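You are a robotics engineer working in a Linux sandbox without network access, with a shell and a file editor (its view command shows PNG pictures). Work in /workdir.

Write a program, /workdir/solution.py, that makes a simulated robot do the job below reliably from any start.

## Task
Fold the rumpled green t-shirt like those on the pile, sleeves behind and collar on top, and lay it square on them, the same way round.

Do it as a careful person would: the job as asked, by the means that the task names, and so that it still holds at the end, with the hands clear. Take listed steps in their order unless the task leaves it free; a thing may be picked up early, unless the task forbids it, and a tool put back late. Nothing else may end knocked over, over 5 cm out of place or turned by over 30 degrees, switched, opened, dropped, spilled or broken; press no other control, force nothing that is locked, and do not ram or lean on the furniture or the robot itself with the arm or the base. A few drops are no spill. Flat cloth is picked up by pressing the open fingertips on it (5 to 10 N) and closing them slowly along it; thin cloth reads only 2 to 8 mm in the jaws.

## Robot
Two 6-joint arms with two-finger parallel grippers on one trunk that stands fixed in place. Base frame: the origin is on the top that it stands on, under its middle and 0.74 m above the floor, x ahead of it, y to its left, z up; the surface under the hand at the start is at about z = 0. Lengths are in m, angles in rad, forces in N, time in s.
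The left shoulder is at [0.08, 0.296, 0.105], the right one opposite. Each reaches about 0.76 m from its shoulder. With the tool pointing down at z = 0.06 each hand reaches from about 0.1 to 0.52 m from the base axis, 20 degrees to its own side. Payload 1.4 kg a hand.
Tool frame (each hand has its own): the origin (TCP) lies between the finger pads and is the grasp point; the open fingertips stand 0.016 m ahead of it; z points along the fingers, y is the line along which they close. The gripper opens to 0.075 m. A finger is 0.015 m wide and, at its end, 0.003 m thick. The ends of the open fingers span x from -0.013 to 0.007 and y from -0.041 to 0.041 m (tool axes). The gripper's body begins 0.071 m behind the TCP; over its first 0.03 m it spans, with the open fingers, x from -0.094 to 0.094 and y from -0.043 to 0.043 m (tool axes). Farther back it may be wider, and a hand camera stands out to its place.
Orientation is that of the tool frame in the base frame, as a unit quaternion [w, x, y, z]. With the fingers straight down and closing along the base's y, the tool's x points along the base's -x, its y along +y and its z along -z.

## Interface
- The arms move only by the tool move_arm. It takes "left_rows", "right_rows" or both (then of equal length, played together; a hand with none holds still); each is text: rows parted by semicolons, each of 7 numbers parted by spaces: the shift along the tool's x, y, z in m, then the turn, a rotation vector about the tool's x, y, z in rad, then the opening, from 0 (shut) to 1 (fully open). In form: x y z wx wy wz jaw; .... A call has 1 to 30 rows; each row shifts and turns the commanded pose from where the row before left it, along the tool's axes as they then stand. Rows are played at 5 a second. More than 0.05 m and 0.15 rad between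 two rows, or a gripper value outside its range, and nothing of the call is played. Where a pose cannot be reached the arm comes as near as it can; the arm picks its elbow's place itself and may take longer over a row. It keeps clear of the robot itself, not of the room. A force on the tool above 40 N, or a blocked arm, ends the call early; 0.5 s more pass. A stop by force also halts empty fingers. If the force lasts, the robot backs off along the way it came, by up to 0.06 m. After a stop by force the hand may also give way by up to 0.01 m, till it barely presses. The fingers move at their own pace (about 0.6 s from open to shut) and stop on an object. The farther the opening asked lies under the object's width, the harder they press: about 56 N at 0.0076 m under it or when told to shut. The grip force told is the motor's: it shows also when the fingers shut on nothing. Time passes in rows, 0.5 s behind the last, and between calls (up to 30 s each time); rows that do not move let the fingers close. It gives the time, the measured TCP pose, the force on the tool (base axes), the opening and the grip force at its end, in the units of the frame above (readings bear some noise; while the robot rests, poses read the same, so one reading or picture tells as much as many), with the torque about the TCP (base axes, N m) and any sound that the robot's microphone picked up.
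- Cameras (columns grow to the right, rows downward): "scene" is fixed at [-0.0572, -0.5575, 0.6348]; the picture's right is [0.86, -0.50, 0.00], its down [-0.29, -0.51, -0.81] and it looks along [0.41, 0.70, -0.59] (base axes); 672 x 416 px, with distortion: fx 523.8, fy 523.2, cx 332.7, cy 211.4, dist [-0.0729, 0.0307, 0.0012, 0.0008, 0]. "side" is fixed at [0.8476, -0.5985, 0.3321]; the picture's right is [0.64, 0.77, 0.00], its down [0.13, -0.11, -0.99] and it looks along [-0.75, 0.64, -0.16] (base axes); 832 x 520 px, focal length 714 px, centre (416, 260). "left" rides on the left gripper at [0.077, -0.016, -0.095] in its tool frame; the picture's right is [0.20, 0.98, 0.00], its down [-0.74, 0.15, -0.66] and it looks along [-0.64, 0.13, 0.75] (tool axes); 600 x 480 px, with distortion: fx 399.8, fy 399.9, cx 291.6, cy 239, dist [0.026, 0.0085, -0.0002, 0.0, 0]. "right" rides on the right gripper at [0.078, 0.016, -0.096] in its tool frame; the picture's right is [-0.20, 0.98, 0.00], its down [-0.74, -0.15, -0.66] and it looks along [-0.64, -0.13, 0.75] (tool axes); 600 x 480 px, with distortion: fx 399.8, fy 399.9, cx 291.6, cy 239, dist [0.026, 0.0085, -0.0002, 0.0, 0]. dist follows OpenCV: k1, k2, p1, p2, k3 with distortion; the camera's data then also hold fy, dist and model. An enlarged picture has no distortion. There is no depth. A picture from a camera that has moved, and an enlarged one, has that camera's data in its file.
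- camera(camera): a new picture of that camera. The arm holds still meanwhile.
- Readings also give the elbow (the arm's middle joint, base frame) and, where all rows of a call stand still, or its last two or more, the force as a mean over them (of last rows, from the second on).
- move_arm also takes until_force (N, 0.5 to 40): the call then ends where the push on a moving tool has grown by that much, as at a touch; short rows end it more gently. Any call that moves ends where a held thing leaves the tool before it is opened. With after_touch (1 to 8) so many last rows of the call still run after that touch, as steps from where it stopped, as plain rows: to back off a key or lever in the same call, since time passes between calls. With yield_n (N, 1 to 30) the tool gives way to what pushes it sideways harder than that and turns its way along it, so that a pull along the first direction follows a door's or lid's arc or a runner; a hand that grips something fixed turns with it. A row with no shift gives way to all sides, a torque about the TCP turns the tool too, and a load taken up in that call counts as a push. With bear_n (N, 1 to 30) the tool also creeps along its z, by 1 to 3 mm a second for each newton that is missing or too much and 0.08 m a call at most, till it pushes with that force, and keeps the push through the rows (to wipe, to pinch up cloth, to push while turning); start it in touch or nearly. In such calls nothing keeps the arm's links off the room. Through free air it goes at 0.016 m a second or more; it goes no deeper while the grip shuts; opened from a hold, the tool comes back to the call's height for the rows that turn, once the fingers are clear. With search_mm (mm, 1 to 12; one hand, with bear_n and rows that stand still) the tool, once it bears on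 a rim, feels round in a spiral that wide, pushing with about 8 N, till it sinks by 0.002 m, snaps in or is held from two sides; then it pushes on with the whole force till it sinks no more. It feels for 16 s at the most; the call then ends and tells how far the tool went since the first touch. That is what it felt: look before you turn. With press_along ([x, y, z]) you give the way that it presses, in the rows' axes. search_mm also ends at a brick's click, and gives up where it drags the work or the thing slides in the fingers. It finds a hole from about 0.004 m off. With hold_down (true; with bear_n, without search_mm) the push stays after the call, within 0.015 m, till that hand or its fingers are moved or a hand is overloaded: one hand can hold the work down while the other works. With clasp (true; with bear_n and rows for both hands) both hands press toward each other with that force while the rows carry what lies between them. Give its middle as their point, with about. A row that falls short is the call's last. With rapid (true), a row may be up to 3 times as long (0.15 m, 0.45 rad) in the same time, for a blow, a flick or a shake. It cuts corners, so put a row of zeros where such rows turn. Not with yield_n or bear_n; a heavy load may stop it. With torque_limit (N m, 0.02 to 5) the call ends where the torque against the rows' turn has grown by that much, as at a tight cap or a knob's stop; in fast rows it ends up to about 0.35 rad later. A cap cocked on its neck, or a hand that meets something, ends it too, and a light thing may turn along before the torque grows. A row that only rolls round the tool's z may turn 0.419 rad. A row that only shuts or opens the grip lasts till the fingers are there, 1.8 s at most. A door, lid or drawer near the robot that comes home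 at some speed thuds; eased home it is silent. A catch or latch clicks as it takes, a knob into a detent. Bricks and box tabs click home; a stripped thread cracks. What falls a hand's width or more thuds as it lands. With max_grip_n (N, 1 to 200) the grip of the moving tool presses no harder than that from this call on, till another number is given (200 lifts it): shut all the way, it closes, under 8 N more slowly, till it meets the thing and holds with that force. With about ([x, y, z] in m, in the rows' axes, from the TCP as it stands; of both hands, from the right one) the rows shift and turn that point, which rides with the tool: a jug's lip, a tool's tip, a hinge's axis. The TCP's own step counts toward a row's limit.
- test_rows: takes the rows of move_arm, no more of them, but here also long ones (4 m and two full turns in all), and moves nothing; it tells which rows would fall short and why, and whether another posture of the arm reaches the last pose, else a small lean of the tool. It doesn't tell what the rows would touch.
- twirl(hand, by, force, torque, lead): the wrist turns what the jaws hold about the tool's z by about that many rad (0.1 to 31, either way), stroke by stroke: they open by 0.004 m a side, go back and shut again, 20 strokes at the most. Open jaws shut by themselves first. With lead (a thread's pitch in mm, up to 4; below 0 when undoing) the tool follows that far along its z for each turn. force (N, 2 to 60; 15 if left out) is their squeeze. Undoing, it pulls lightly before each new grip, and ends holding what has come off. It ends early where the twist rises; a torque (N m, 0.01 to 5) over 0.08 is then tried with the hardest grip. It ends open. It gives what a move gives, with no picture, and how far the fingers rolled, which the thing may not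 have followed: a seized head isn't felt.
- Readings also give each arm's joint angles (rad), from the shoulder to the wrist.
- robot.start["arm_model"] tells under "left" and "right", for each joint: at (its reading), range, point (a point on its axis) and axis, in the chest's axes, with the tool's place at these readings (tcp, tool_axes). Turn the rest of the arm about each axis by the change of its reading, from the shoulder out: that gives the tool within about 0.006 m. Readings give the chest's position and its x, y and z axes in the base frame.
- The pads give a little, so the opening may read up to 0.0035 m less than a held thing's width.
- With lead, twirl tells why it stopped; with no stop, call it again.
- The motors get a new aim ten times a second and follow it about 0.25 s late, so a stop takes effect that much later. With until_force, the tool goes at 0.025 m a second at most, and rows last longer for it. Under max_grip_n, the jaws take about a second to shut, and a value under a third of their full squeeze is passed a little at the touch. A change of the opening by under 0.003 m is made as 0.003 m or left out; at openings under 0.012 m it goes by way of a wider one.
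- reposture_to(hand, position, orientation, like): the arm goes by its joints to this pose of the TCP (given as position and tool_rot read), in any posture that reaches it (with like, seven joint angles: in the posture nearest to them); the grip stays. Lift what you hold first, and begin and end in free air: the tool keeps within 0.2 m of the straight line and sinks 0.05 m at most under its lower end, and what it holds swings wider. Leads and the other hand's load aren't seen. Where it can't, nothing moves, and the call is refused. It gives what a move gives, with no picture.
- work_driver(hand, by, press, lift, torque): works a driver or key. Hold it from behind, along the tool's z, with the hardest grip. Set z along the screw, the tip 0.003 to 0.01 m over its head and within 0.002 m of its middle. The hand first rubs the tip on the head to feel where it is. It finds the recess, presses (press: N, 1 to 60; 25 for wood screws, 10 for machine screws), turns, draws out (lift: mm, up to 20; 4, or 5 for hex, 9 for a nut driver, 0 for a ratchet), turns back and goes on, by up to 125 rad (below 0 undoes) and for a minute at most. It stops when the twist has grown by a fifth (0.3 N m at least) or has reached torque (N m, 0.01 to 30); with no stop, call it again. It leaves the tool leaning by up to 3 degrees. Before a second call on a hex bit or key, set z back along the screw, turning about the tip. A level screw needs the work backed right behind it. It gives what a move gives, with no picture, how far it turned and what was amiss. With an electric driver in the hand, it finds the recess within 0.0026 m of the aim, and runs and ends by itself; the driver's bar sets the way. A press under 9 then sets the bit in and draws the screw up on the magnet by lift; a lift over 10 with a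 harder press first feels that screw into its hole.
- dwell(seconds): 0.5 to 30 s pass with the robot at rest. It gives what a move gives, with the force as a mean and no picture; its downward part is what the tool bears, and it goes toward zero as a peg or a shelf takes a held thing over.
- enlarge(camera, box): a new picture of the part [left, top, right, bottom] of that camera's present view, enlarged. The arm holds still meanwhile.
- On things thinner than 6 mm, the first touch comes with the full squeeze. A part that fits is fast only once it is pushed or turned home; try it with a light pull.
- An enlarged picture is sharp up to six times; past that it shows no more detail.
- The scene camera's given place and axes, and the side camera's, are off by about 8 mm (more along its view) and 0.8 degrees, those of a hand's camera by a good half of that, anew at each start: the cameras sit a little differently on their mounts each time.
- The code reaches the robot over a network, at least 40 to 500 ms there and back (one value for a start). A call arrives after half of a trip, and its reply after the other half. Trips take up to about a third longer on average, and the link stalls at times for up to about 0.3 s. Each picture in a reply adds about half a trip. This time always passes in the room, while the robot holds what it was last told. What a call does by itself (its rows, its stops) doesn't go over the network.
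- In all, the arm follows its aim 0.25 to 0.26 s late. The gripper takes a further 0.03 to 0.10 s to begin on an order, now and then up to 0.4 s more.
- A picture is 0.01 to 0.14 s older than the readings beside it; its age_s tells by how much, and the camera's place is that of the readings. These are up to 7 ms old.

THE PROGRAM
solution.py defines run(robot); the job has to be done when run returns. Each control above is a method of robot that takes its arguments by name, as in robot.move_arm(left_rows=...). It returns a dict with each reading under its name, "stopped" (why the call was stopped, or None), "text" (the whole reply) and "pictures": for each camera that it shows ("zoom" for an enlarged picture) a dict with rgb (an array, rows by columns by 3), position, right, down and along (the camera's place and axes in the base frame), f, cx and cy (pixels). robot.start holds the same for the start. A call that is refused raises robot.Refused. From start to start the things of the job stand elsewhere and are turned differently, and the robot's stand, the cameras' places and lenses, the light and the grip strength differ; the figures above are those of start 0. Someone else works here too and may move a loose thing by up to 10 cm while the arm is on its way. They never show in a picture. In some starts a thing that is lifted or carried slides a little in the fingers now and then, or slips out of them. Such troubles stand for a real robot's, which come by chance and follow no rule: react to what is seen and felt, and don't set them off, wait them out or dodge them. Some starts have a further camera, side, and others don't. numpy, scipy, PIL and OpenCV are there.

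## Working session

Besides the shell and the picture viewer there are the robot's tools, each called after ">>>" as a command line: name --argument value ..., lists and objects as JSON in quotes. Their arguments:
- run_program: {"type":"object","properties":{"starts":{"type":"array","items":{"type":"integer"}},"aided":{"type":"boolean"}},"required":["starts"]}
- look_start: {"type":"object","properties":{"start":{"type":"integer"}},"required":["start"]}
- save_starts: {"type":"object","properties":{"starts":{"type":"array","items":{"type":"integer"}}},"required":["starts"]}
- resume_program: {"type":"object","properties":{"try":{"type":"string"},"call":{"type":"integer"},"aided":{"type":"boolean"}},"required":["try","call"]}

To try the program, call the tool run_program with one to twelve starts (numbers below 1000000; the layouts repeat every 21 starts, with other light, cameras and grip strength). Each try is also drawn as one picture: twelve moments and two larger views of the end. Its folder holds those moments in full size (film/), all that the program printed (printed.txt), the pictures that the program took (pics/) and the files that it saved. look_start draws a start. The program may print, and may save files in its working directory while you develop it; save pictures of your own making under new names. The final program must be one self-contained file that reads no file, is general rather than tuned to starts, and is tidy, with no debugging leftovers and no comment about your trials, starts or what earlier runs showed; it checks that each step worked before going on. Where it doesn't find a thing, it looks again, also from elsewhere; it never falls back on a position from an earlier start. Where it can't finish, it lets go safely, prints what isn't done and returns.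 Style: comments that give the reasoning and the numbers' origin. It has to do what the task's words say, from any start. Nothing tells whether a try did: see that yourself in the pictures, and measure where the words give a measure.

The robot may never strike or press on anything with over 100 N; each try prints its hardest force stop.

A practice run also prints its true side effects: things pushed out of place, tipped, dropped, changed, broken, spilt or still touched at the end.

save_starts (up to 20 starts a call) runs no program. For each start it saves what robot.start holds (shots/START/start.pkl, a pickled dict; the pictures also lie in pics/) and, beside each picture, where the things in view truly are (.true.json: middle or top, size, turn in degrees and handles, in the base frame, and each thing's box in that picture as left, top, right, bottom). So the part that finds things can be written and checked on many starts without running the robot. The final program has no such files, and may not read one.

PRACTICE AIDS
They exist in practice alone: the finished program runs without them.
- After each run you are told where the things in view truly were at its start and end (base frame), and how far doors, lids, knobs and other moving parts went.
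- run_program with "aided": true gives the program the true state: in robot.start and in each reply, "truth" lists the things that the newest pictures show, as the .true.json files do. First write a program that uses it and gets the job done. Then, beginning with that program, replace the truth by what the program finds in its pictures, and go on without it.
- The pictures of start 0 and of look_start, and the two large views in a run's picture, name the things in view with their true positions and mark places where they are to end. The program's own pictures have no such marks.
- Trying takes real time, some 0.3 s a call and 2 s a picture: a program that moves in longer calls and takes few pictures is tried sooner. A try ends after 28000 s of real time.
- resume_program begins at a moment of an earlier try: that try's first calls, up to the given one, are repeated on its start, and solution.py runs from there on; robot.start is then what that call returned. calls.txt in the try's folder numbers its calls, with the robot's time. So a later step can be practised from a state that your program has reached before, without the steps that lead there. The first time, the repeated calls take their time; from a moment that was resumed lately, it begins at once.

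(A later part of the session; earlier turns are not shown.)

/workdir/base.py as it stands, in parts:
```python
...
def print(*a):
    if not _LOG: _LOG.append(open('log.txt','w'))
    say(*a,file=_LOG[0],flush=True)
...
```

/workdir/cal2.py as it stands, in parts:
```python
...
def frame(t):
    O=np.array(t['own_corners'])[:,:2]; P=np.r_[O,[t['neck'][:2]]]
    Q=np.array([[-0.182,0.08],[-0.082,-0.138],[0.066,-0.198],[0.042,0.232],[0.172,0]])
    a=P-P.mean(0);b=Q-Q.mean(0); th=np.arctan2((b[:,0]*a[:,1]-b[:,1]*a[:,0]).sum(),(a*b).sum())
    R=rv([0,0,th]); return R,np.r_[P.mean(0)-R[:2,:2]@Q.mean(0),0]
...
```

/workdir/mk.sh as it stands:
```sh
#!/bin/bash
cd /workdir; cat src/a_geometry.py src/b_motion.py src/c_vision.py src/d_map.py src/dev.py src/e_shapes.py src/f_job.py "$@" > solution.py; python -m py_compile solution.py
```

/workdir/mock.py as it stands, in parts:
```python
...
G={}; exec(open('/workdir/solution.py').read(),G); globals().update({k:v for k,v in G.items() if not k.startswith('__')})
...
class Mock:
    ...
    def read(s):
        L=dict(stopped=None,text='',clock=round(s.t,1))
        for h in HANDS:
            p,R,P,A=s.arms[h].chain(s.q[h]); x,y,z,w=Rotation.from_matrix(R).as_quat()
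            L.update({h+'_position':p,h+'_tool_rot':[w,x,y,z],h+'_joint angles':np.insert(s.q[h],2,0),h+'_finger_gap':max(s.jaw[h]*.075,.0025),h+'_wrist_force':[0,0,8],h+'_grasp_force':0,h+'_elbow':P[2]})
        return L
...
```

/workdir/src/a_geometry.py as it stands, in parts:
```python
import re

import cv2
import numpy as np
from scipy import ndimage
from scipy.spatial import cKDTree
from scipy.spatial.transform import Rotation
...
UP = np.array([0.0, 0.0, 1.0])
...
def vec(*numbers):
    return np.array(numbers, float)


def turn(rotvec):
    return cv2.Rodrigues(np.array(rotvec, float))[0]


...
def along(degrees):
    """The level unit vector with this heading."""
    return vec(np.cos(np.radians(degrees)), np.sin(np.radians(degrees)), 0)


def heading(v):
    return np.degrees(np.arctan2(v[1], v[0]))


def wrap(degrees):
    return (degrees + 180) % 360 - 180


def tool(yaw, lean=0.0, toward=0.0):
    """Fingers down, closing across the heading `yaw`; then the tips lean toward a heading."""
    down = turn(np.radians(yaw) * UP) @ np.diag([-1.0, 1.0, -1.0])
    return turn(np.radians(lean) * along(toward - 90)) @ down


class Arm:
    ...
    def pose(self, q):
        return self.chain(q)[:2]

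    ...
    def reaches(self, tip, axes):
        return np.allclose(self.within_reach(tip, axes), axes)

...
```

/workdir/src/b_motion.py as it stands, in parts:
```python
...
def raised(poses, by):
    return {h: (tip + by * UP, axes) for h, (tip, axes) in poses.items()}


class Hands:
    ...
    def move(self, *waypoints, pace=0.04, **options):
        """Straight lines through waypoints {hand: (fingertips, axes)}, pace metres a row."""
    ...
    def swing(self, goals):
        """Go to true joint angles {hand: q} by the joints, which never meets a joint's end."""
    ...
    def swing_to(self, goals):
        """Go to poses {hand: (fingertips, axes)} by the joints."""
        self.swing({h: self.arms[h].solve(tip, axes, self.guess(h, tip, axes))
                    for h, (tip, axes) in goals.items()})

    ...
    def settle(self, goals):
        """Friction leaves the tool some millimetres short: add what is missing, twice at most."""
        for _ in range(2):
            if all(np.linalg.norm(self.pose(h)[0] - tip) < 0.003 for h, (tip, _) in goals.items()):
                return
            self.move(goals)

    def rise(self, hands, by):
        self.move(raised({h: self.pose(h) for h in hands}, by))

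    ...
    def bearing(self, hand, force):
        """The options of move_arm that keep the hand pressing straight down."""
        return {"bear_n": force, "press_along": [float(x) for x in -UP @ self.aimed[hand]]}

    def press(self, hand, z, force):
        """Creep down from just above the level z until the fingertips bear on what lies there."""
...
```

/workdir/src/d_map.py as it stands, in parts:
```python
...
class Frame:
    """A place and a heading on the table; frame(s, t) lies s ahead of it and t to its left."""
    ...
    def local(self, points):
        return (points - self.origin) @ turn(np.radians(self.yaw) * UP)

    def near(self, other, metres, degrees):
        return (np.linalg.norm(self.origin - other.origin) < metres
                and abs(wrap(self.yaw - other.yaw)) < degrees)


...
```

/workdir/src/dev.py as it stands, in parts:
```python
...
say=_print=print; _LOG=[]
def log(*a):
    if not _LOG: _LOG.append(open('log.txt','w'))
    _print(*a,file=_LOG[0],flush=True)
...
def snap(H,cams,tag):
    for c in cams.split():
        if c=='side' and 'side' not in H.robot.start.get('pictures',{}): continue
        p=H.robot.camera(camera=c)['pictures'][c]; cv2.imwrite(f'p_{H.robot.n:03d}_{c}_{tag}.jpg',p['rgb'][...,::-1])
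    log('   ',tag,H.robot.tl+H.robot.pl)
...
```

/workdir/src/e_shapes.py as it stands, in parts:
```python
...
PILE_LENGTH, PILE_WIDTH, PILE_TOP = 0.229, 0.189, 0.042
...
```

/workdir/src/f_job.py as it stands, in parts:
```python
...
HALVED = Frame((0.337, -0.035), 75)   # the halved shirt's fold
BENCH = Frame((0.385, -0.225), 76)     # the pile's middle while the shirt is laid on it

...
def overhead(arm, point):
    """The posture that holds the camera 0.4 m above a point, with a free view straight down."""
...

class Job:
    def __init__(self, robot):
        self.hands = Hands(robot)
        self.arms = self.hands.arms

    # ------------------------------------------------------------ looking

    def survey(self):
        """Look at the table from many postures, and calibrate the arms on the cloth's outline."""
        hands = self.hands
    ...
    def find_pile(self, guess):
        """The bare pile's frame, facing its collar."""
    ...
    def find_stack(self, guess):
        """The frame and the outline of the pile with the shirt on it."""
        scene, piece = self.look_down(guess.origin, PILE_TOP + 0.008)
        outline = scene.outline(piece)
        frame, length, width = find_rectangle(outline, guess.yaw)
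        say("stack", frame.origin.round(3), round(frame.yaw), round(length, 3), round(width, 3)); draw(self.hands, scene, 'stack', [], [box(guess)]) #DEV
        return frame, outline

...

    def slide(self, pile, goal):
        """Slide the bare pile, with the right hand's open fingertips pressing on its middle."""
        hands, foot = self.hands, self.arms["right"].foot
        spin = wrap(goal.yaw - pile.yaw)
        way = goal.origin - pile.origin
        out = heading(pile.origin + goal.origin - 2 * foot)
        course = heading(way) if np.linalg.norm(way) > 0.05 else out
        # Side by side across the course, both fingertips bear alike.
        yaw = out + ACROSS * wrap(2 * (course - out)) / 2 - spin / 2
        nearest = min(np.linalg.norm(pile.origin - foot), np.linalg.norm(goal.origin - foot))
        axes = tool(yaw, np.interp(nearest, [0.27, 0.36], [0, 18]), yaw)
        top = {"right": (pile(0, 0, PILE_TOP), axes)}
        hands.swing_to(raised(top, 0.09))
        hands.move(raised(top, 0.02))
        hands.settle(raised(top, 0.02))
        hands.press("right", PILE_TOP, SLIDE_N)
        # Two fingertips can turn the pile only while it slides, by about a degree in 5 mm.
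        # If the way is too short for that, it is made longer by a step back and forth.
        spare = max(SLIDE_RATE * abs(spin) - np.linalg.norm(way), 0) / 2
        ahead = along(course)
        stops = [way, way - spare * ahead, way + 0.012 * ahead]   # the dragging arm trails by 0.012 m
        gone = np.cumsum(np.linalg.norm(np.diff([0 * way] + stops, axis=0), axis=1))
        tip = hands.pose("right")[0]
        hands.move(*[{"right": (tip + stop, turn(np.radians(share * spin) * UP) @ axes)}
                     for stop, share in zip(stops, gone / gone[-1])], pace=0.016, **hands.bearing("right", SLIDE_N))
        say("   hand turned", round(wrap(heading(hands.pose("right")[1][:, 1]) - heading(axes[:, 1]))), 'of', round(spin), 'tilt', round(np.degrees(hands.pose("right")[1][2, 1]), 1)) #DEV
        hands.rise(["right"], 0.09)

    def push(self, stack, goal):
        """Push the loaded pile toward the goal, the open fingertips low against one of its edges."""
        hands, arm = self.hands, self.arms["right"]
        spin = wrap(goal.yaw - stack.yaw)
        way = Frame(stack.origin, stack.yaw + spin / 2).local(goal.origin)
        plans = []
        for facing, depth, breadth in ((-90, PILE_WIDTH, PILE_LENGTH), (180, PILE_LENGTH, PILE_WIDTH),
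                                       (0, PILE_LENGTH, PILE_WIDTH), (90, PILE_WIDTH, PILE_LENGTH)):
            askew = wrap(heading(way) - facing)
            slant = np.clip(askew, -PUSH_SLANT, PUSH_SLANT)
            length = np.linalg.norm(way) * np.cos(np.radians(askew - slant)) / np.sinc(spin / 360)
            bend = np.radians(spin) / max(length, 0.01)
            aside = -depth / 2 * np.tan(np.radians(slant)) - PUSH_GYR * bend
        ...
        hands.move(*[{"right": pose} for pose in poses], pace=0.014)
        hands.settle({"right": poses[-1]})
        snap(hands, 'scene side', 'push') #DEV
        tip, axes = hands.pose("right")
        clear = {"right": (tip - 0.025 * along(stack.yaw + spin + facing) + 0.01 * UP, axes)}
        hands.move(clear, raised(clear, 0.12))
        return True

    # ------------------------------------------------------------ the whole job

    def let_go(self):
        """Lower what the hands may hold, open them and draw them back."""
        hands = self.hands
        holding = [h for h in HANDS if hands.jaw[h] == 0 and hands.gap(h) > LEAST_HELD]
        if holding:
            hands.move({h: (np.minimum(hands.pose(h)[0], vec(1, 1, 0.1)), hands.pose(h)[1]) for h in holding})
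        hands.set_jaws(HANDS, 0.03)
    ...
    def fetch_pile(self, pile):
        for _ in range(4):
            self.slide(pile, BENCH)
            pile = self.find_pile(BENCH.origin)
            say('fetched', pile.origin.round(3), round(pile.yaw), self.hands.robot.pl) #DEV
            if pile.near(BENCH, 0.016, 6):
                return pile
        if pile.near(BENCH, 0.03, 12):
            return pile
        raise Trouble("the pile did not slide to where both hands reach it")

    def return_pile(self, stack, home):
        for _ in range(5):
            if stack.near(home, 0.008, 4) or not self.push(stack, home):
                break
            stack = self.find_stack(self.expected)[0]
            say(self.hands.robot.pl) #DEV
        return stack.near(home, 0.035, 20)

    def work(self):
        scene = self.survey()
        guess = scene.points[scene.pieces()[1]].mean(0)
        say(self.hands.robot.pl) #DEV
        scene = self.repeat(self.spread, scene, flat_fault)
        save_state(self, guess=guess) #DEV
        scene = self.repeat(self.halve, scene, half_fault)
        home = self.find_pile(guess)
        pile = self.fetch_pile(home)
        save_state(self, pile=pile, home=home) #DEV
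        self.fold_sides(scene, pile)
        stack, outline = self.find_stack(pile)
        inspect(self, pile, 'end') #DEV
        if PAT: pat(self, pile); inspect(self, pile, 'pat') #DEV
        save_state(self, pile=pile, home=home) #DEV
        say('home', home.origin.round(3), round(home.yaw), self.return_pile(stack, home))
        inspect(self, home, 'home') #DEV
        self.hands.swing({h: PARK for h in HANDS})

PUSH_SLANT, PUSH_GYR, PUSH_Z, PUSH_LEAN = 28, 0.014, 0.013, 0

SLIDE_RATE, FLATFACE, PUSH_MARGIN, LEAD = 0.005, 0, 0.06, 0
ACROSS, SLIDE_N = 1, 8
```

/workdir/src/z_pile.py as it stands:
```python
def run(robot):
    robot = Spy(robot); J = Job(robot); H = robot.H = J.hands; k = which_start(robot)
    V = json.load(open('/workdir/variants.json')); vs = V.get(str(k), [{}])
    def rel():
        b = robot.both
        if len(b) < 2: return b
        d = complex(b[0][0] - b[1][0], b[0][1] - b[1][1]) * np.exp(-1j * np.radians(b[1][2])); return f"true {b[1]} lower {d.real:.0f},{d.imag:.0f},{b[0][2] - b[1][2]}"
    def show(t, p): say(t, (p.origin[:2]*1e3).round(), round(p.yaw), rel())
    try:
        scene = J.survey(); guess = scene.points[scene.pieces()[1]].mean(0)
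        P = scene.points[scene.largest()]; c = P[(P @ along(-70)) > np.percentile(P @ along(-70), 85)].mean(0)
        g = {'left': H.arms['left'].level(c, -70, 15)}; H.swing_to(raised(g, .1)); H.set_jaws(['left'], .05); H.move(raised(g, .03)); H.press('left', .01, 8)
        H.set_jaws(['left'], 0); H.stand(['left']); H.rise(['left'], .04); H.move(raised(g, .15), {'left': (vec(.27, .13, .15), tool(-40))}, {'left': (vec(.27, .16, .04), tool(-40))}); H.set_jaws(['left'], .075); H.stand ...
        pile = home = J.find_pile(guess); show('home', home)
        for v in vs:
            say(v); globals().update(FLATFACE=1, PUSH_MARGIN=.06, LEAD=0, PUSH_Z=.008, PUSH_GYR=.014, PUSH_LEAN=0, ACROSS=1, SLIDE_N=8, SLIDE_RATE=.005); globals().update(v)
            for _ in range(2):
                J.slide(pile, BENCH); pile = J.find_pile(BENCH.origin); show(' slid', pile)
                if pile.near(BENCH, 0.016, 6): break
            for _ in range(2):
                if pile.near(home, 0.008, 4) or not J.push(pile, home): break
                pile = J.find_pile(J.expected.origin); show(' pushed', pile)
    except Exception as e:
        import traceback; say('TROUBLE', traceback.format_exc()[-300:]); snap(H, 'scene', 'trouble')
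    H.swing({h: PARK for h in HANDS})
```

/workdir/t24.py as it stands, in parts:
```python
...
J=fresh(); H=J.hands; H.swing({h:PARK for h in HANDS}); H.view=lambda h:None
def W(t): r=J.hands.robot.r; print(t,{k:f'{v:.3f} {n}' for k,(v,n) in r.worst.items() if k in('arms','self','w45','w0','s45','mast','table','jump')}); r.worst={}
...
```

View /workdir/v/a.png

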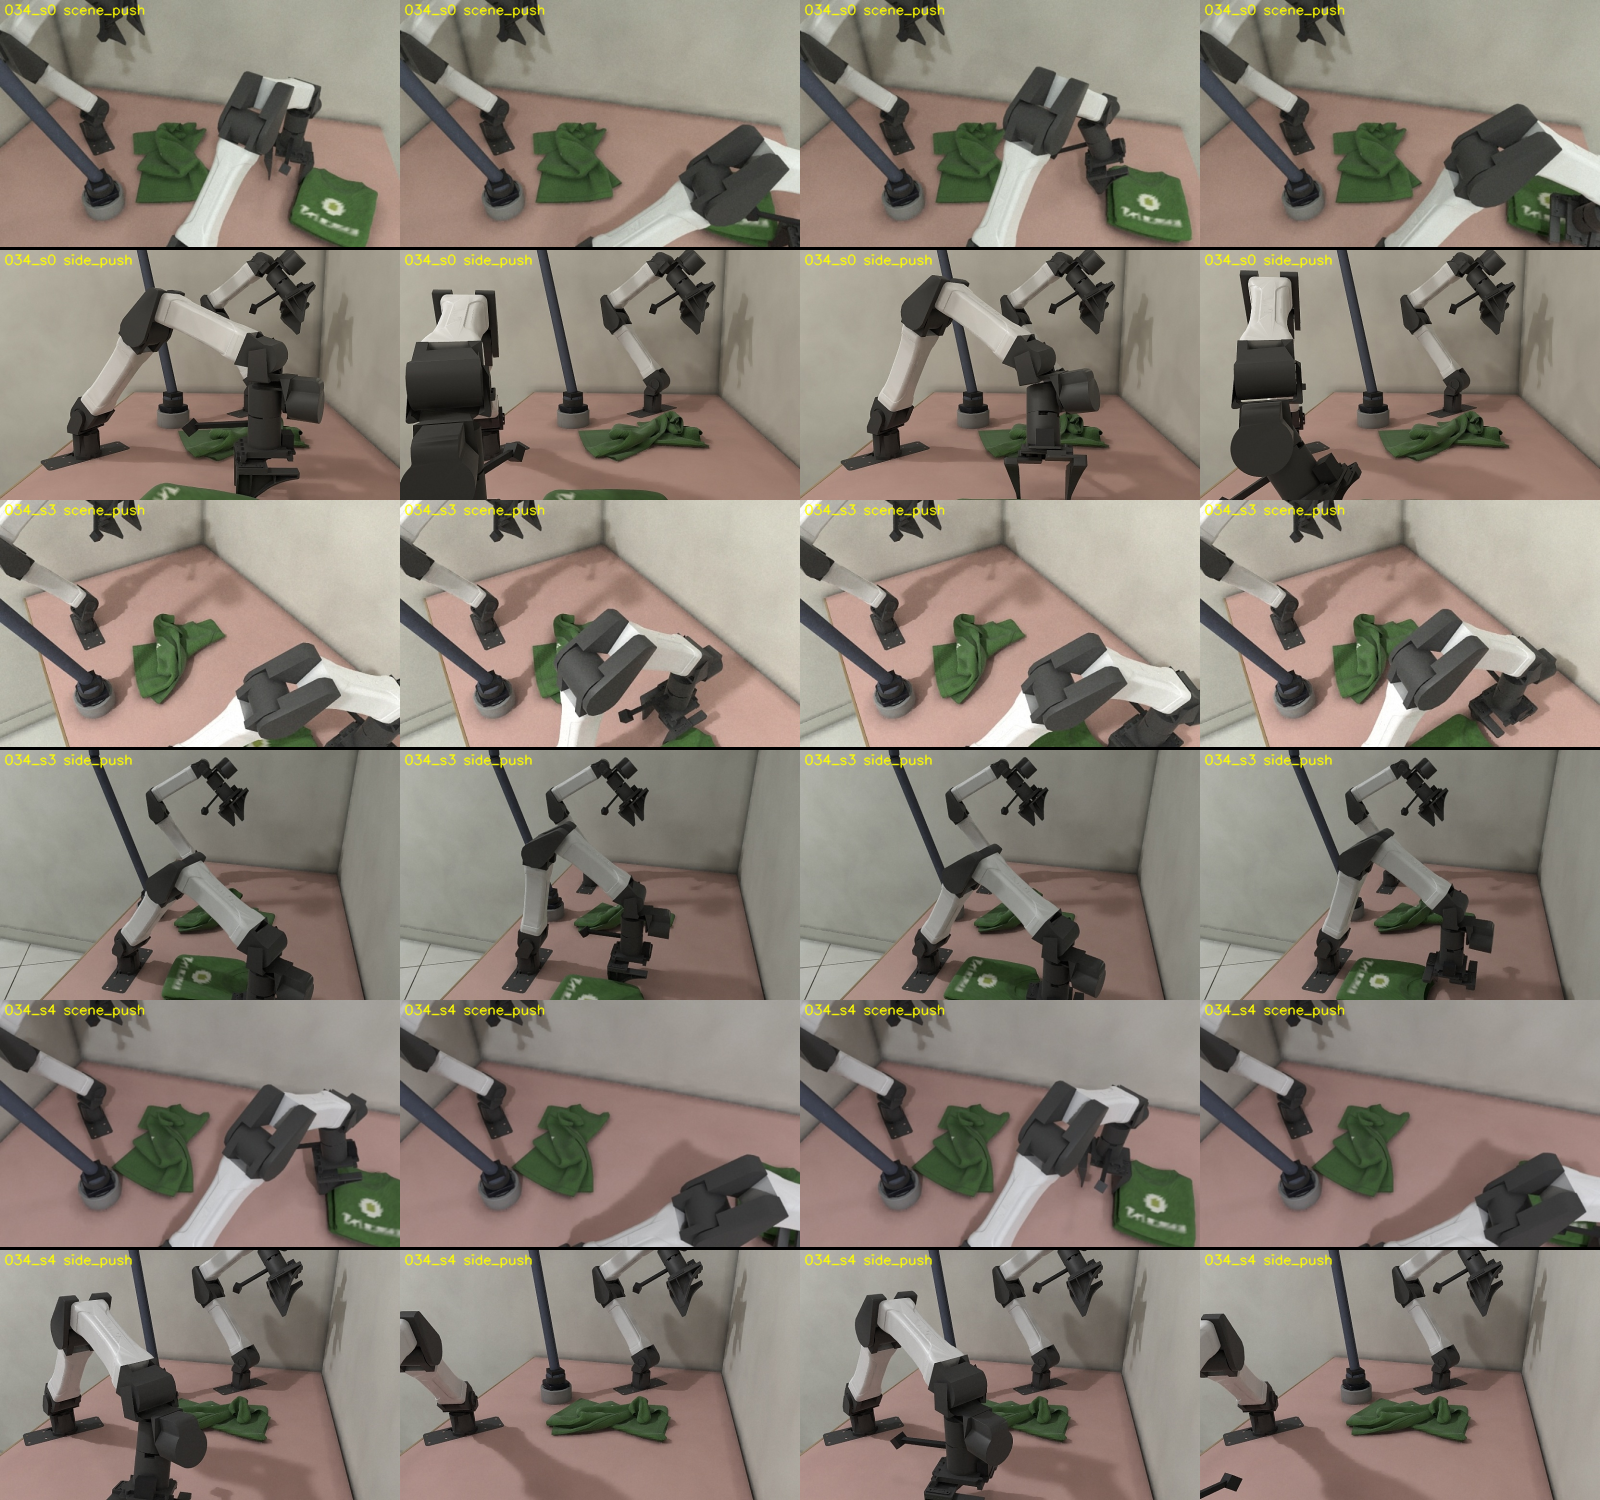

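```bash
cd /workdir
python - <<'E'
s=open('src/f_job.py').read()
old=s[s.index('    def slide(self'):s.index('    # ------------------------------------------------------------ the whole job')]
new='''    def slide(self, pile, goal):
        """Slide the bare pile, with the right hand's open fingertips pressing on its middle."""
        hands, foot = self.hands, self.arms["right"].foot
        way, spin = goal.origin - pile.origin, wrap(goal.yaw - pile.yaw)
        out = heading(pile.origin + goal.origin - 2 * foot)
        if np.linalg.norm(way) > 0.06:
            stops = [way + 0.015 * along(heading(way))]   # the dragging arm trails by this much
        else:
            # Two fingertips turn the pile only while it slides, a degree in 5 mm, and a little
            # less than the hand turns. So on the spot it is rubbed to and fro.
            spin *= SLIDE_GAIN
            stops = [way - min(0.0025 * abs(spin), 0.07) * along(out), way + 0.008 * along(out)]
        nearest = min(np.linalg.norm(pile.origin - foot), np.linalg.norm(goal.origin - foot))
        axes = tool(out - spin / 2, np.interp(nearest, [0.27, 0.36], [0, 18]), out - spin / 2)
        top = {"right": (pile(0, 0, PILE_TOP), axes)}
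        hands.swing_to(raised(top, 0.09))
        hands.move(raised(top, 0.02))
        hands.settle(raised(top, 0.02))
        hands.press("right", PILE_TOP, 8)
        tip = hands.pose("right")[0]
        log("   top at", tip.round(3)) #DEV
        turns = np.radians(spin) * np.arange(1, len(stops) + 1) / len(stops)
        hands.move(*[{"right": (tip + stop, turn(angle * UP) @ axes)}
                     for stop, angle in zip(stops, turns)], pace=0.016, **hands.bearing("right", 8))
        hands.rise(["right"], 0.09)

    def push(self, push):
        """Push the loaded pile, with the open fingertips low against its bottom piece."""
        hands = self.hands
        poses = [{"right": pose} for pose in push.poses(self.arms["right"])]
        tip, axes = poses[0]["right"]
        ready = {"right": (tip - 0.03 * along(push.course(0)), axes)}
        hands.swing_to(raised(ready, 0.13))
        hands.move(raised(ready, 0.008))   # the arm sags into the last millimetres
        hands.settle(ready)
        hands.move(*poses, pace=0.014)
        snap(hands, 'scene side', 'push') #DEV
        tip, axes = hands.pose("right")
        clear = {"right": (tip - 0.03 * along(push.course(1)) + 0.015 * UP, axes)}
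        hands.move(clear, raised(clear, 0.11))

'''
s=s.replace(old,new)
s=s.replace('''class Job:
''','''class Push:
    """A push on one edge of the pile, `facing` degrees from the way that its collar points.

    The fingers are too slippery to push askew: the pile goes square to that edge while it turns.
    """

    def __init__(self, start, facing, length, spin):
        self.start, self.facing, self.length, self.spin = start, facing, length, spin

    def course(self, share):
        return self.start.yaw + self.facing + share * self.spin

    def pile(self, share=1):
        chord = share * self.length * np.sinc(share * self.spin / 360)
        return Frame(self.start.origin + chord * along(self.course(share / 2)),
                     self.start.yaw + share * self.spin)

    def poses(self, arm):
        """The hand's way, or None if the arm cannot go it."""
        depth, breadth = np.roll([PILE_LENGTH, PILE_WIDTH], self.facing // 90)
        # A push turns the pile by its lever over the square of the pile's friction radius, 0.115 m.
        # Both fingers, 0.04 m from the hand's middle, stay 0.02 m inside the corners.
        lever = np.clip(-0.013 * np.radians(self.spin) / max(self.length, 0.01),
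                        0.06 - breadth / 2, breadth / 2 - 0.06)
        shares = np.linspace(0, 1, 7)
        tips = [Frame(self.pile(k).origin, self.course(k))(-depth / 2 - PUSH_GAP, lever, PUSH_Z)
                for k in shares]
        # The fingers are upright on the camera's side and slope on the other, where the hand has
        # to lean back for the tips to touch first. The wrist's range decides which side leads.
        inward = abs(wrap(self.course(0.5) - heading(tips[3] - arm.foot))) > 100
        poses = []
        for tip, share in zip(tips, shares):
            yaw = self.course(share) + 180 * inward
            axes = tool(yaw, 5 if inward else 36, yaw)
            if (not arm.reaches(tip, axes) or np.linalg.norm(tip - arm.foot) < 0.21
                    or abs(wrap(yaw - heading(tip - arm.foot))) > 108):
                return None
            poses.append((tip, axes))
        return poses


def next_push(arm, pile, goal):
    """The first of the two pushes that bring the pile nearest to the goal; None if none helps."""
    spin = wrap(goal.yaw - pile.yaw)

    def miss(frame):   # a degree moves the pile's edges by 1.5 mm
        return np.linalg.norm(goal.origin - frame.origin) + 0.0015 * abs(wrap(goal.yaw - frame.yaw))

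    def both(facings, lengths, spins):
        first = Push(pile, facings[0], lengths[0], spins[0])
        return first, Push(first.pile(), facings[1], lengths[1], spins[1])

    plans = []
    for facings in product((-90, 0, 90, 180), repeat=2):
        for eighths in product(range(9), repeat=2):
            spins = spin * np.array(eighths) / 8
            least = PER_DEGREE * np.abs(spins)   # the tightest turn that the longest lever gives
            ways = np.array([push.pile().origin - push.start.origin
                             for push in both(facings, (1, 1), spins)]).T
            lengths = least + nnls(ways, goal.origin - pile.origin - ways @ least)[0]
            if sum(eighths) <= 8 and lengths[0] > 0.005:
                pushes = [push for push in both(facings, lengths, spins) if push.length > 0]
                # Each push, and each centimetre of it, brings errors of its own.
                plans.append((miss(pushes[-1].pile()) + 0.006 * len(pushes) + 0.1 * sum(lengths), pushes))
    for cost, pushes in sorted(plans, key=lambda plan: plan[0]):
        if cost < miss(pile) and all(push.poses(arm) for push in pushes):
            say('plan', round(cost, 3), [(p.facing, round(p.length * 1e3), round(p.spin)) for p in pushes]) #DEV
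            return pushes[0]
    return None


class Job:
''')
old=s[s.index('    def return_pile(self'):s.index('    def work(self')]
s=s.replace(old,'''    def return_pile(self, stack, home):
        for _ in range(5):
            push = next_push(self.arms["right"], stack, home)
            if push is None:
                break
            self.push(push)
            stack = self.find_stack(push.pile())[0]
            say(self.hands.robot.pl) #DEV
        return stack.near(home, 0.035, 20)

''')
s=s[:s.index('PUSH_SLANT, PUSH_GYR')]+"PUSH_Z, PUSH_GAP, PER_DEGREE, SLIDE_GAIN = 0.014, 0.011, 0.0026, 1.2\n"
open('src/f_job.py','w').write(s)
a=open('src/a_geometry.py').read()
a=a.replace("import re\n","import re\nfrom itertools import product\n").replace("from scipy.spatial import cKDTree","from scipy.optimize import nnls\nfrom scipy.spatial import cKDTree")
open('src/a_geometry.py','w').write(a)
z=open('src/z_pile.py').read()
z=z.replace("globals().update(FLATFACE=1, PUSH_MARGIN=.06, LEAD=0, PUSH_Z=.008, PUSH_GYR=.014, PUSH_LEAN=0, ACROSS=1, SLIDE_N=8, SLIDE_RATE=.005); ","")
z=z.replace('''            for _ in range(2):
                J.slide''','''            for _ in range(4):
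                J.slide''').replace('''            for _ in range(2):
                if pile.near(home, 0.008, 4) or not J.push(pile, home): break
                pile = J.find_pile(J.expected.origin); show(' pushed', pile)''','''            for _ in range(4):
                p = next_push(H.arms['right'], pile, home)
                if p is None: break
                J.push(p); pile = J.find_pile(p.pile().origin); e = p.pile().local(pile.origin); show(f' pushed err {e[0]*1e3:.0f},{e[1]*1e3:.0f},{pile.yaw-p.pile().yaw:.0f}', pile)''')
open('src/z_pile.py','w').write(z)
E
cat > t28.py <<'E'
exec(open('/workdir/t24.py').read().split("if __name__")[0])
G['say']=print; J.hands.robot.r.quiet=True
W('')
import time
for B in (BENCH,Frame(BENCH.origin+[.012,0,0],81),Frame(BENCH.origin-[.012,0,0],71)):
  for c,a in (((.506,-.296),46),((.541,-.331),46),((.298,-.417),1),((.248,-.467),1),((.198,-.517),1)):
    P=Frame(c,a); S=B; print('==',c); t=time.time()
    for i in range(5):
        p=next_push(H.arms['right'],S,P)
        if p is None: break
        H.swing({"right": overhead(H.arms["right"], S.origin)}); J.push(p); S=p.pile()
    w=J.hands.robot.r.worst; print('   end',((S.origin-P.origin)*1e3).round(),round(S.yaw-a),round(time.time()-t,1),{k:f'{w[k][0]:.3f} {w[k][1]}' for k in ('w0' if a==1 else 'w45','self','mast','ik','jump')}); J.hands.robot.r.worst={}
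E
./mk.sh src/z_pile.py; python t28.py
```

```text
1 {'l': [243, 302, 309], 'r': [243, -301, 309]} ['w45 -0.045 lw2']
 {'jump': '-0.118 r', 'arms': '0.391 cam/cam', 'w45': '-0.045 lw2', 's45': '0.115 lelbow', 'w0': '0.093 rw2', 'table': '0.103 rupper', 'mast': '0.189 lelbow', 'self': '0.070 r'}
== (0.506, -0.296)
plan 0.024 [(-90, 142, -30)]
   end [2. 3. 0.] 0 0.3 {'w45': '0.111 lbody', 'self': '0.090 r', 'mast': '0.071 rcam', 'ik': '-0.000 r', 'jump': '-0.158 r'}
== (0.541, -0.331)
plan 0.031 [(-90, 53, -19), (-90, 137, -11)]
plan 0.02 [(-90, 137, -11)]
   end [0. 0. 0.] 0 0.5 {'w45': '0.111 lbody', 'self': '0.097 r', 'mast': '0.068 rcam', 'ik': '-0.000 r', 'jump': '-0.150 r'}
== (0.298, -0.417)
plan 0.036 [(180, 158, -56), (-90, 81, -19)]
plan 0.014 [(-90, 81, -19)]
   end [-0.  0.  0.] 0 0.5 {'w0': '0.035 rw2', 'self': '0.076 r', 'mast': '0.131 relbow', 'ik': '-0.000 r', 'jump': '-0.200 r'}
== (0.248, -0.467)
plan 0.069 [(180, 129, 0), (180, 164, -56)]
plan 0.051 [(180, 164, -56)]
plan 0.021 [(-90, 24, -9), (90, 24, -9)]
plan 0.012 [(90, 24, -9)]
   end [4. 1. 0.] 0 1.0 {'w0': '0.062 rw2', 'self': '0.060 r', 'mast': '0.125 relbow', 'ik': '-0.000 r', 'jump': '-0.171 r'}
== (0.198, -0.517)
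plan 0.05 [(180, 184, 0), (180, 196, -75)]
plan 0.026 [(180, 196, -75)]
   end [0. 0. 0.] 0 0.6 {'w0': '0.069 rw2', 'self': '0.062 r', 'mast': '0.187 relbow', 'ik': '-0.000 r', 'jump': '-0.171 r'}
== (0.506, -0.296)
plan 0.026 [(180, 16, 0), (-90, 126, -35)]
plan 0.019 [(-90, 126, -35)]
   end [ 0. -0.  0.] 0 0.5 {'w45': '0.111 lbody', 'self': '0.066 r', 'mast': '0.097 rcam', 'ik': '-0.000 r', 'jump': '-0.176 r'}
== (0.541, -0.331)
plan 0.032 [(180, 25, -4), (-90, 172, -31)]
plan 0.023 [(-90, 172, -31)]
   end [0. 0. 0.] 0 0.5 {'w45': '0.111 lbody', 'self': '0.063 r', 'mast': '0.100 rcam', 'ik': '-0.000 r', 'jump': '-0.187 r'}
== (0.298, -0.417)
plan 0.036 [(180, 183, -60), (-90, 58, -20)]
plan 0.012 [(-90, 58, -20)]
   end [0. 0. 0.] 0 0.5 {'w0': '0.028 rw2', 'self': '0.075 r', 'mast': '0.131 relbow', 'ik': '-0.000 r', 'jump': '-0.198 r'}
== (0.248, -0.467)
plan 0.058 [(180, 148, -10), (180, 157, -60)]
plan 0.032 [(-90, 30, -9), (180, 173, -61)]
plan 0.023 [(180, 173, -61)]
   end [0. 0. 0.] 0 0.8 {'w0': '0.003 rw2', 'self': '-0.007 r', 'mast': '0.160 rcam', 'ik': '-0.000 r', 'jump': '-0.199 r'}
== (0.198, -0.517)
plan 0.051 [(180, 186, -10), (180, 203, -70)]
plan 0.026 [(180, 203, -70)]
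   end [0. 0. 0.] 0 0.6 {'w0': '0.058 rw2', 'self': '0.071 r', 'mast': '0.189 lelbow', 'ik': '-0.000 r', 'jump': '-0.171 r'}
== (0.506, -0.296)
plan 0.027 [(-90, 117, -12), (-90, 35, -12)]
plan 0.009 [(-90, 35, -12)]
   end [0. 0. 0.] 0 0.5 {'w45': '0.111 lbody', 'self': '0.079 r', 'mast': '0.064 rcam', 'ik': '-0.000 r', 'jump': '-0.164 r'}
== (0.541, -0.331)
plan 0.029 [(-90, 200, -25)]
   end [1. 2. 0.] 0 0.3 {'w45': '0.111 lbody', 'self': '0.088 r', 'mast': '0.063 rcam', 'ik': '-0.000 r', 'jump': '-0.154 r'}
== (0.298, -0.417)
plan 0.035 [(180, 150, -44), (-90, 85, -26)]
plan 0.014 [(-90, 85, -26)]
   end [0. 0. 0.] 0 0.6 {'w0': '0.049 rw2', 'self': '0.074 r', 'mast': '0.115 rcam', 'ik': '-0.000 r', 'jump': '-0.188 r'}
== (0.248, -0.467)
plan 0.081 [(180, 166, 0), (180, 114, -44)]
plan 0.055 [(180, 136, -52), (0, 24, 0)]
plan 0.03 [(0, 69, 0), (180, 46, -18)]
plan 0.017 [(180, 46, -18)]
   end [-2.  6.  0.] 0 1.2 {'w0': '0.036 rw2', 'self': '0.022 r', 'mast': '0.112 relbow', 'ik': '-0.000 r', 'jump': '-0.196 r'}
== (0.198, -0.517)
plan 0.068 [(180, 202, 0), (180, 159, -61)]
plan 0.033 [(180, 183, -70), (0, 30, 0)]
plan 0.009 [(0, 30, 0)]
   end [0. 0. 0.] 0 0.8 {'w0': '0.086 rw2', 'self': '0.023 r', 'mast': '0.123 relbow', 'ik': '-0.000 r', 'jump': '-0.159 r'}
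```

```bash
cd /workdir && python - <<'E'
s=open('src/f_job.py').read()
s=s.replace('''            if (not arm.reaches(tip, axes) or np.linalg.norm(tip - arm.foot) < 0.21
                    or abs(wrap(yaw - heading(tip - arm.foot))) > 108):
''','''            camera = tip + axes @ vec(0.1, 0, -0.12)
            cramped = min(np.linalg.norm(tip - arm.foot) - 0.21, np.linalg.norm(camera - arm.foot) - 0.17) < 0
            if cramped or not arm.reaches(tip, axes) or abs(wrap(yaw - heading(tip - arm.foot))) > 108:
''').replace("0.006 * len(pushes)","0.009 * len(pushes)").replace("BENCH = Frame((0.385, -0.225), 76)","BENCH = Frame((0.385, -0.228), 79)")
open('src/f_job.py','w').write(s)
E
sed -i 's/,81),Frame/,84),Frame/; s/,71)):/,73)):/' t28.py
cat > variants.json <<'E'
{"3":[{},{}],"10":[{},{}],"2":[{},{}],"23":[{},{}],"9":[{},{}],"17":[{},{}],"0":[{},{}],"4":[{},{}]}
E
./mk.sh src/z_pile.py; python t28.py | cut -c1-170
```

```text
1 {'l': [243, 302, 309], 'r': [243, -301, 309]} ['w45 -0.045 lw2']
 {'jump': '-0.118 r', 'arms': '0.391 cam/cam', 'w45': '-0.045 lw2', 's45': '0.115 lelbow', 'w0': '0.093 rw2', 'table': '0.103 rupper', 'mast': '0.189 lelbow', 'self': '0.
== (0.506, -0.296)
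plan 0.028 [(-90, 141, -33)]
   end [2. 4. 0.] 0 0.3 {'w45': '0.111 lbody', 'self': '0.080 r', 'mast': '0.077 rcam', 'ik': '-0.000 r', 'jump': '-0.161 r'}
== (0.541, -0.331)
plan 0.037 [(-90, 74, -25), (-90, 115, -8)]
plan 0.021 [(-90, 115, -8)]
   end [0. 0. 0.] 0 0.5 {'w45': '0.111 lbody', 'self': '0.081 r', 'mast': '0.076 rcam', 'ik': '-0.000 r', 'jump': '-0.150 r'}
== (0.298, -0.417)
plan 0.041 [(180, 162, -58), (-90, 72, -20)]
plan 0.016 [(-90, 72, -20)]
   end [0. 0. 0.] 0 0.5 {'w0': '0.036 rw2', 'self': '0.076 r', 'mast': '0.130 relbow', 'ik': '-0.000 r', 'jump': '-0.199 r'}
== (0.248, -0.467)
plan 0.067 [(180, 122, 0), (180, 177, -68)]
plan 0.046 [(180, 177, -68)]
   end [-5.  1.  0.] 10 0.6 {'w0': '0.053 rw2', 'self': '0.069 r', 'mast': '0.189 lelbow', 'ik': '-0.000 r', 'jump': '-0.178 r'}
== (0.198, -0.517)
plan 0.056 [(180, 161, 0), (180, 221, -78)]
plan 0.031 [(180, 221, -78)]
   end [0. 0. 0.] 0 0.6 {'w0': '0.060 rw2', 'self': '0.065 r', 'mast': '0.189 lelbow', 'ik': '-0.000 r', 'jump': '-0.172 r'}
== (0.506, -0.296)
plan 0.033 [(180, 12, -5), (-90, 126, -33)]
plan 0.023 [(-90, 126, -33)]
   end [-1. -1.  0.] 0 0.5 {'w45': '0.111 lbody', 'self': '0.074 r', 'mast': '0.093 rcam', 'ik': '-0.000 r', 'jump': '-0.164 r'}
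== (0.541, -0.331)
plan 0.038 [(180, 27, -5), (-90, 169, -33)]
plan 0.026 [(-90, 169, -33)]
   end [ 0. -0.  0.] 0 0.5 {'w45': '0.111 lbody', 'self': '0.053 r', 'mast': '0.109 rcam', 'ik': '-0.000 r', 'jump': '-0.193 r'}
== (0.298, -0.417)
plan 0.047 [(180, 184, -62), (-90, 54, -21)]
plan 0.019 [(-90, 54, -21)]
   end [ 4. -3.  0.] 0 0.5 {'w0': '0.027 rw2', 'self': '0.076 r', 'mast': '0.135 relbow', 'ik': '-0.000 r', 'jump': '-0.200 r'}
== (0.248, -0.467)
plan 0.058 [(180, 105, 0), (180, 216, -83)]
plan 0.038 [(180, 216, -83)]
   end [-8.  1.  0.] 0 0.6 {'w0': '0.031 rw2', 'self': '0.074 r', 'mast': '0.189 lelbow', 'ik': '-0.000 r', 'jump': '-0.193 r'}
== (0.198, -0.517)
plan 0.056 [(180, 211, -21), (180, 174, -62)]
plan 0.026 [(180, 174, -62)]
   end [0. 0. 0.] 0 0.6 {'w0': '0.054 rw2', 'self': '0.073 r', 'mast': '0.189 lelbow', 'ik': '-0.000 r', 'jump': '-0.172 r'}
== (0.506, -0.296)
plan 0.033 [(-90, 150, -27)]
   end [-5. -8.  0.] 0 0.3 {'w45': '0.111 lbody', 'self': '0.079 r', 'mast': '0.063 rcam', 'ik': '-0.000 r', 'jump': '-0.164 r'}
== (0.541, -0.331)
plan 0.032 [(-90, 199, -27)]
   end [2. 3. 0.] 0 0.3 {'w45': '0.111 lbody', 'self': '0.079 r', 'mast': '0.068 rcam', 'ik': '-0.000 r', 'jump': '-0.155 r'}
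== (0.298, -0.417)
plan 0.041 [(180, 152, -45), (-90, 78, -27)]
plan 0.017 [(-90, 78, -27)]
   end [0. 0. 0.] 0 0.5 {'w0': '0.050 rw2', 'self': '0.074 r', 'mast': '0.114 rcam', 'ik': '-0.000 r', 'jump': '-0.187 r'}
== (0.248, -0.467)
plan 0.085 [(180, 145, 0), (180, 140, -54)]
plan 0.062 [(180, 140, -54)]
   end [-11.   3.   0.] 18 0.6 {'w0': '0.079 rw2', 'self': '0.062 r', 'mast': '0.173 relbow', 'ik': '-0.000 r', 'jump': '-0.159 r'}
== (0.198, -0.517)
plan 0.067 [(180, 192, 0), (180, 167, -63)]
plan 0.039 [(180, 187, -72), (0, 21, 0)]
plan 0.011 [(0, 21, 0)]
   end [ 0. -0.  0.] 0 0.8 {'w0': '0.091 rw2', 'self': '0.023 r', 'mast': '0.125 relbow', 'ik': '-0.000 r', 'jump': '-0.159 r'}
```

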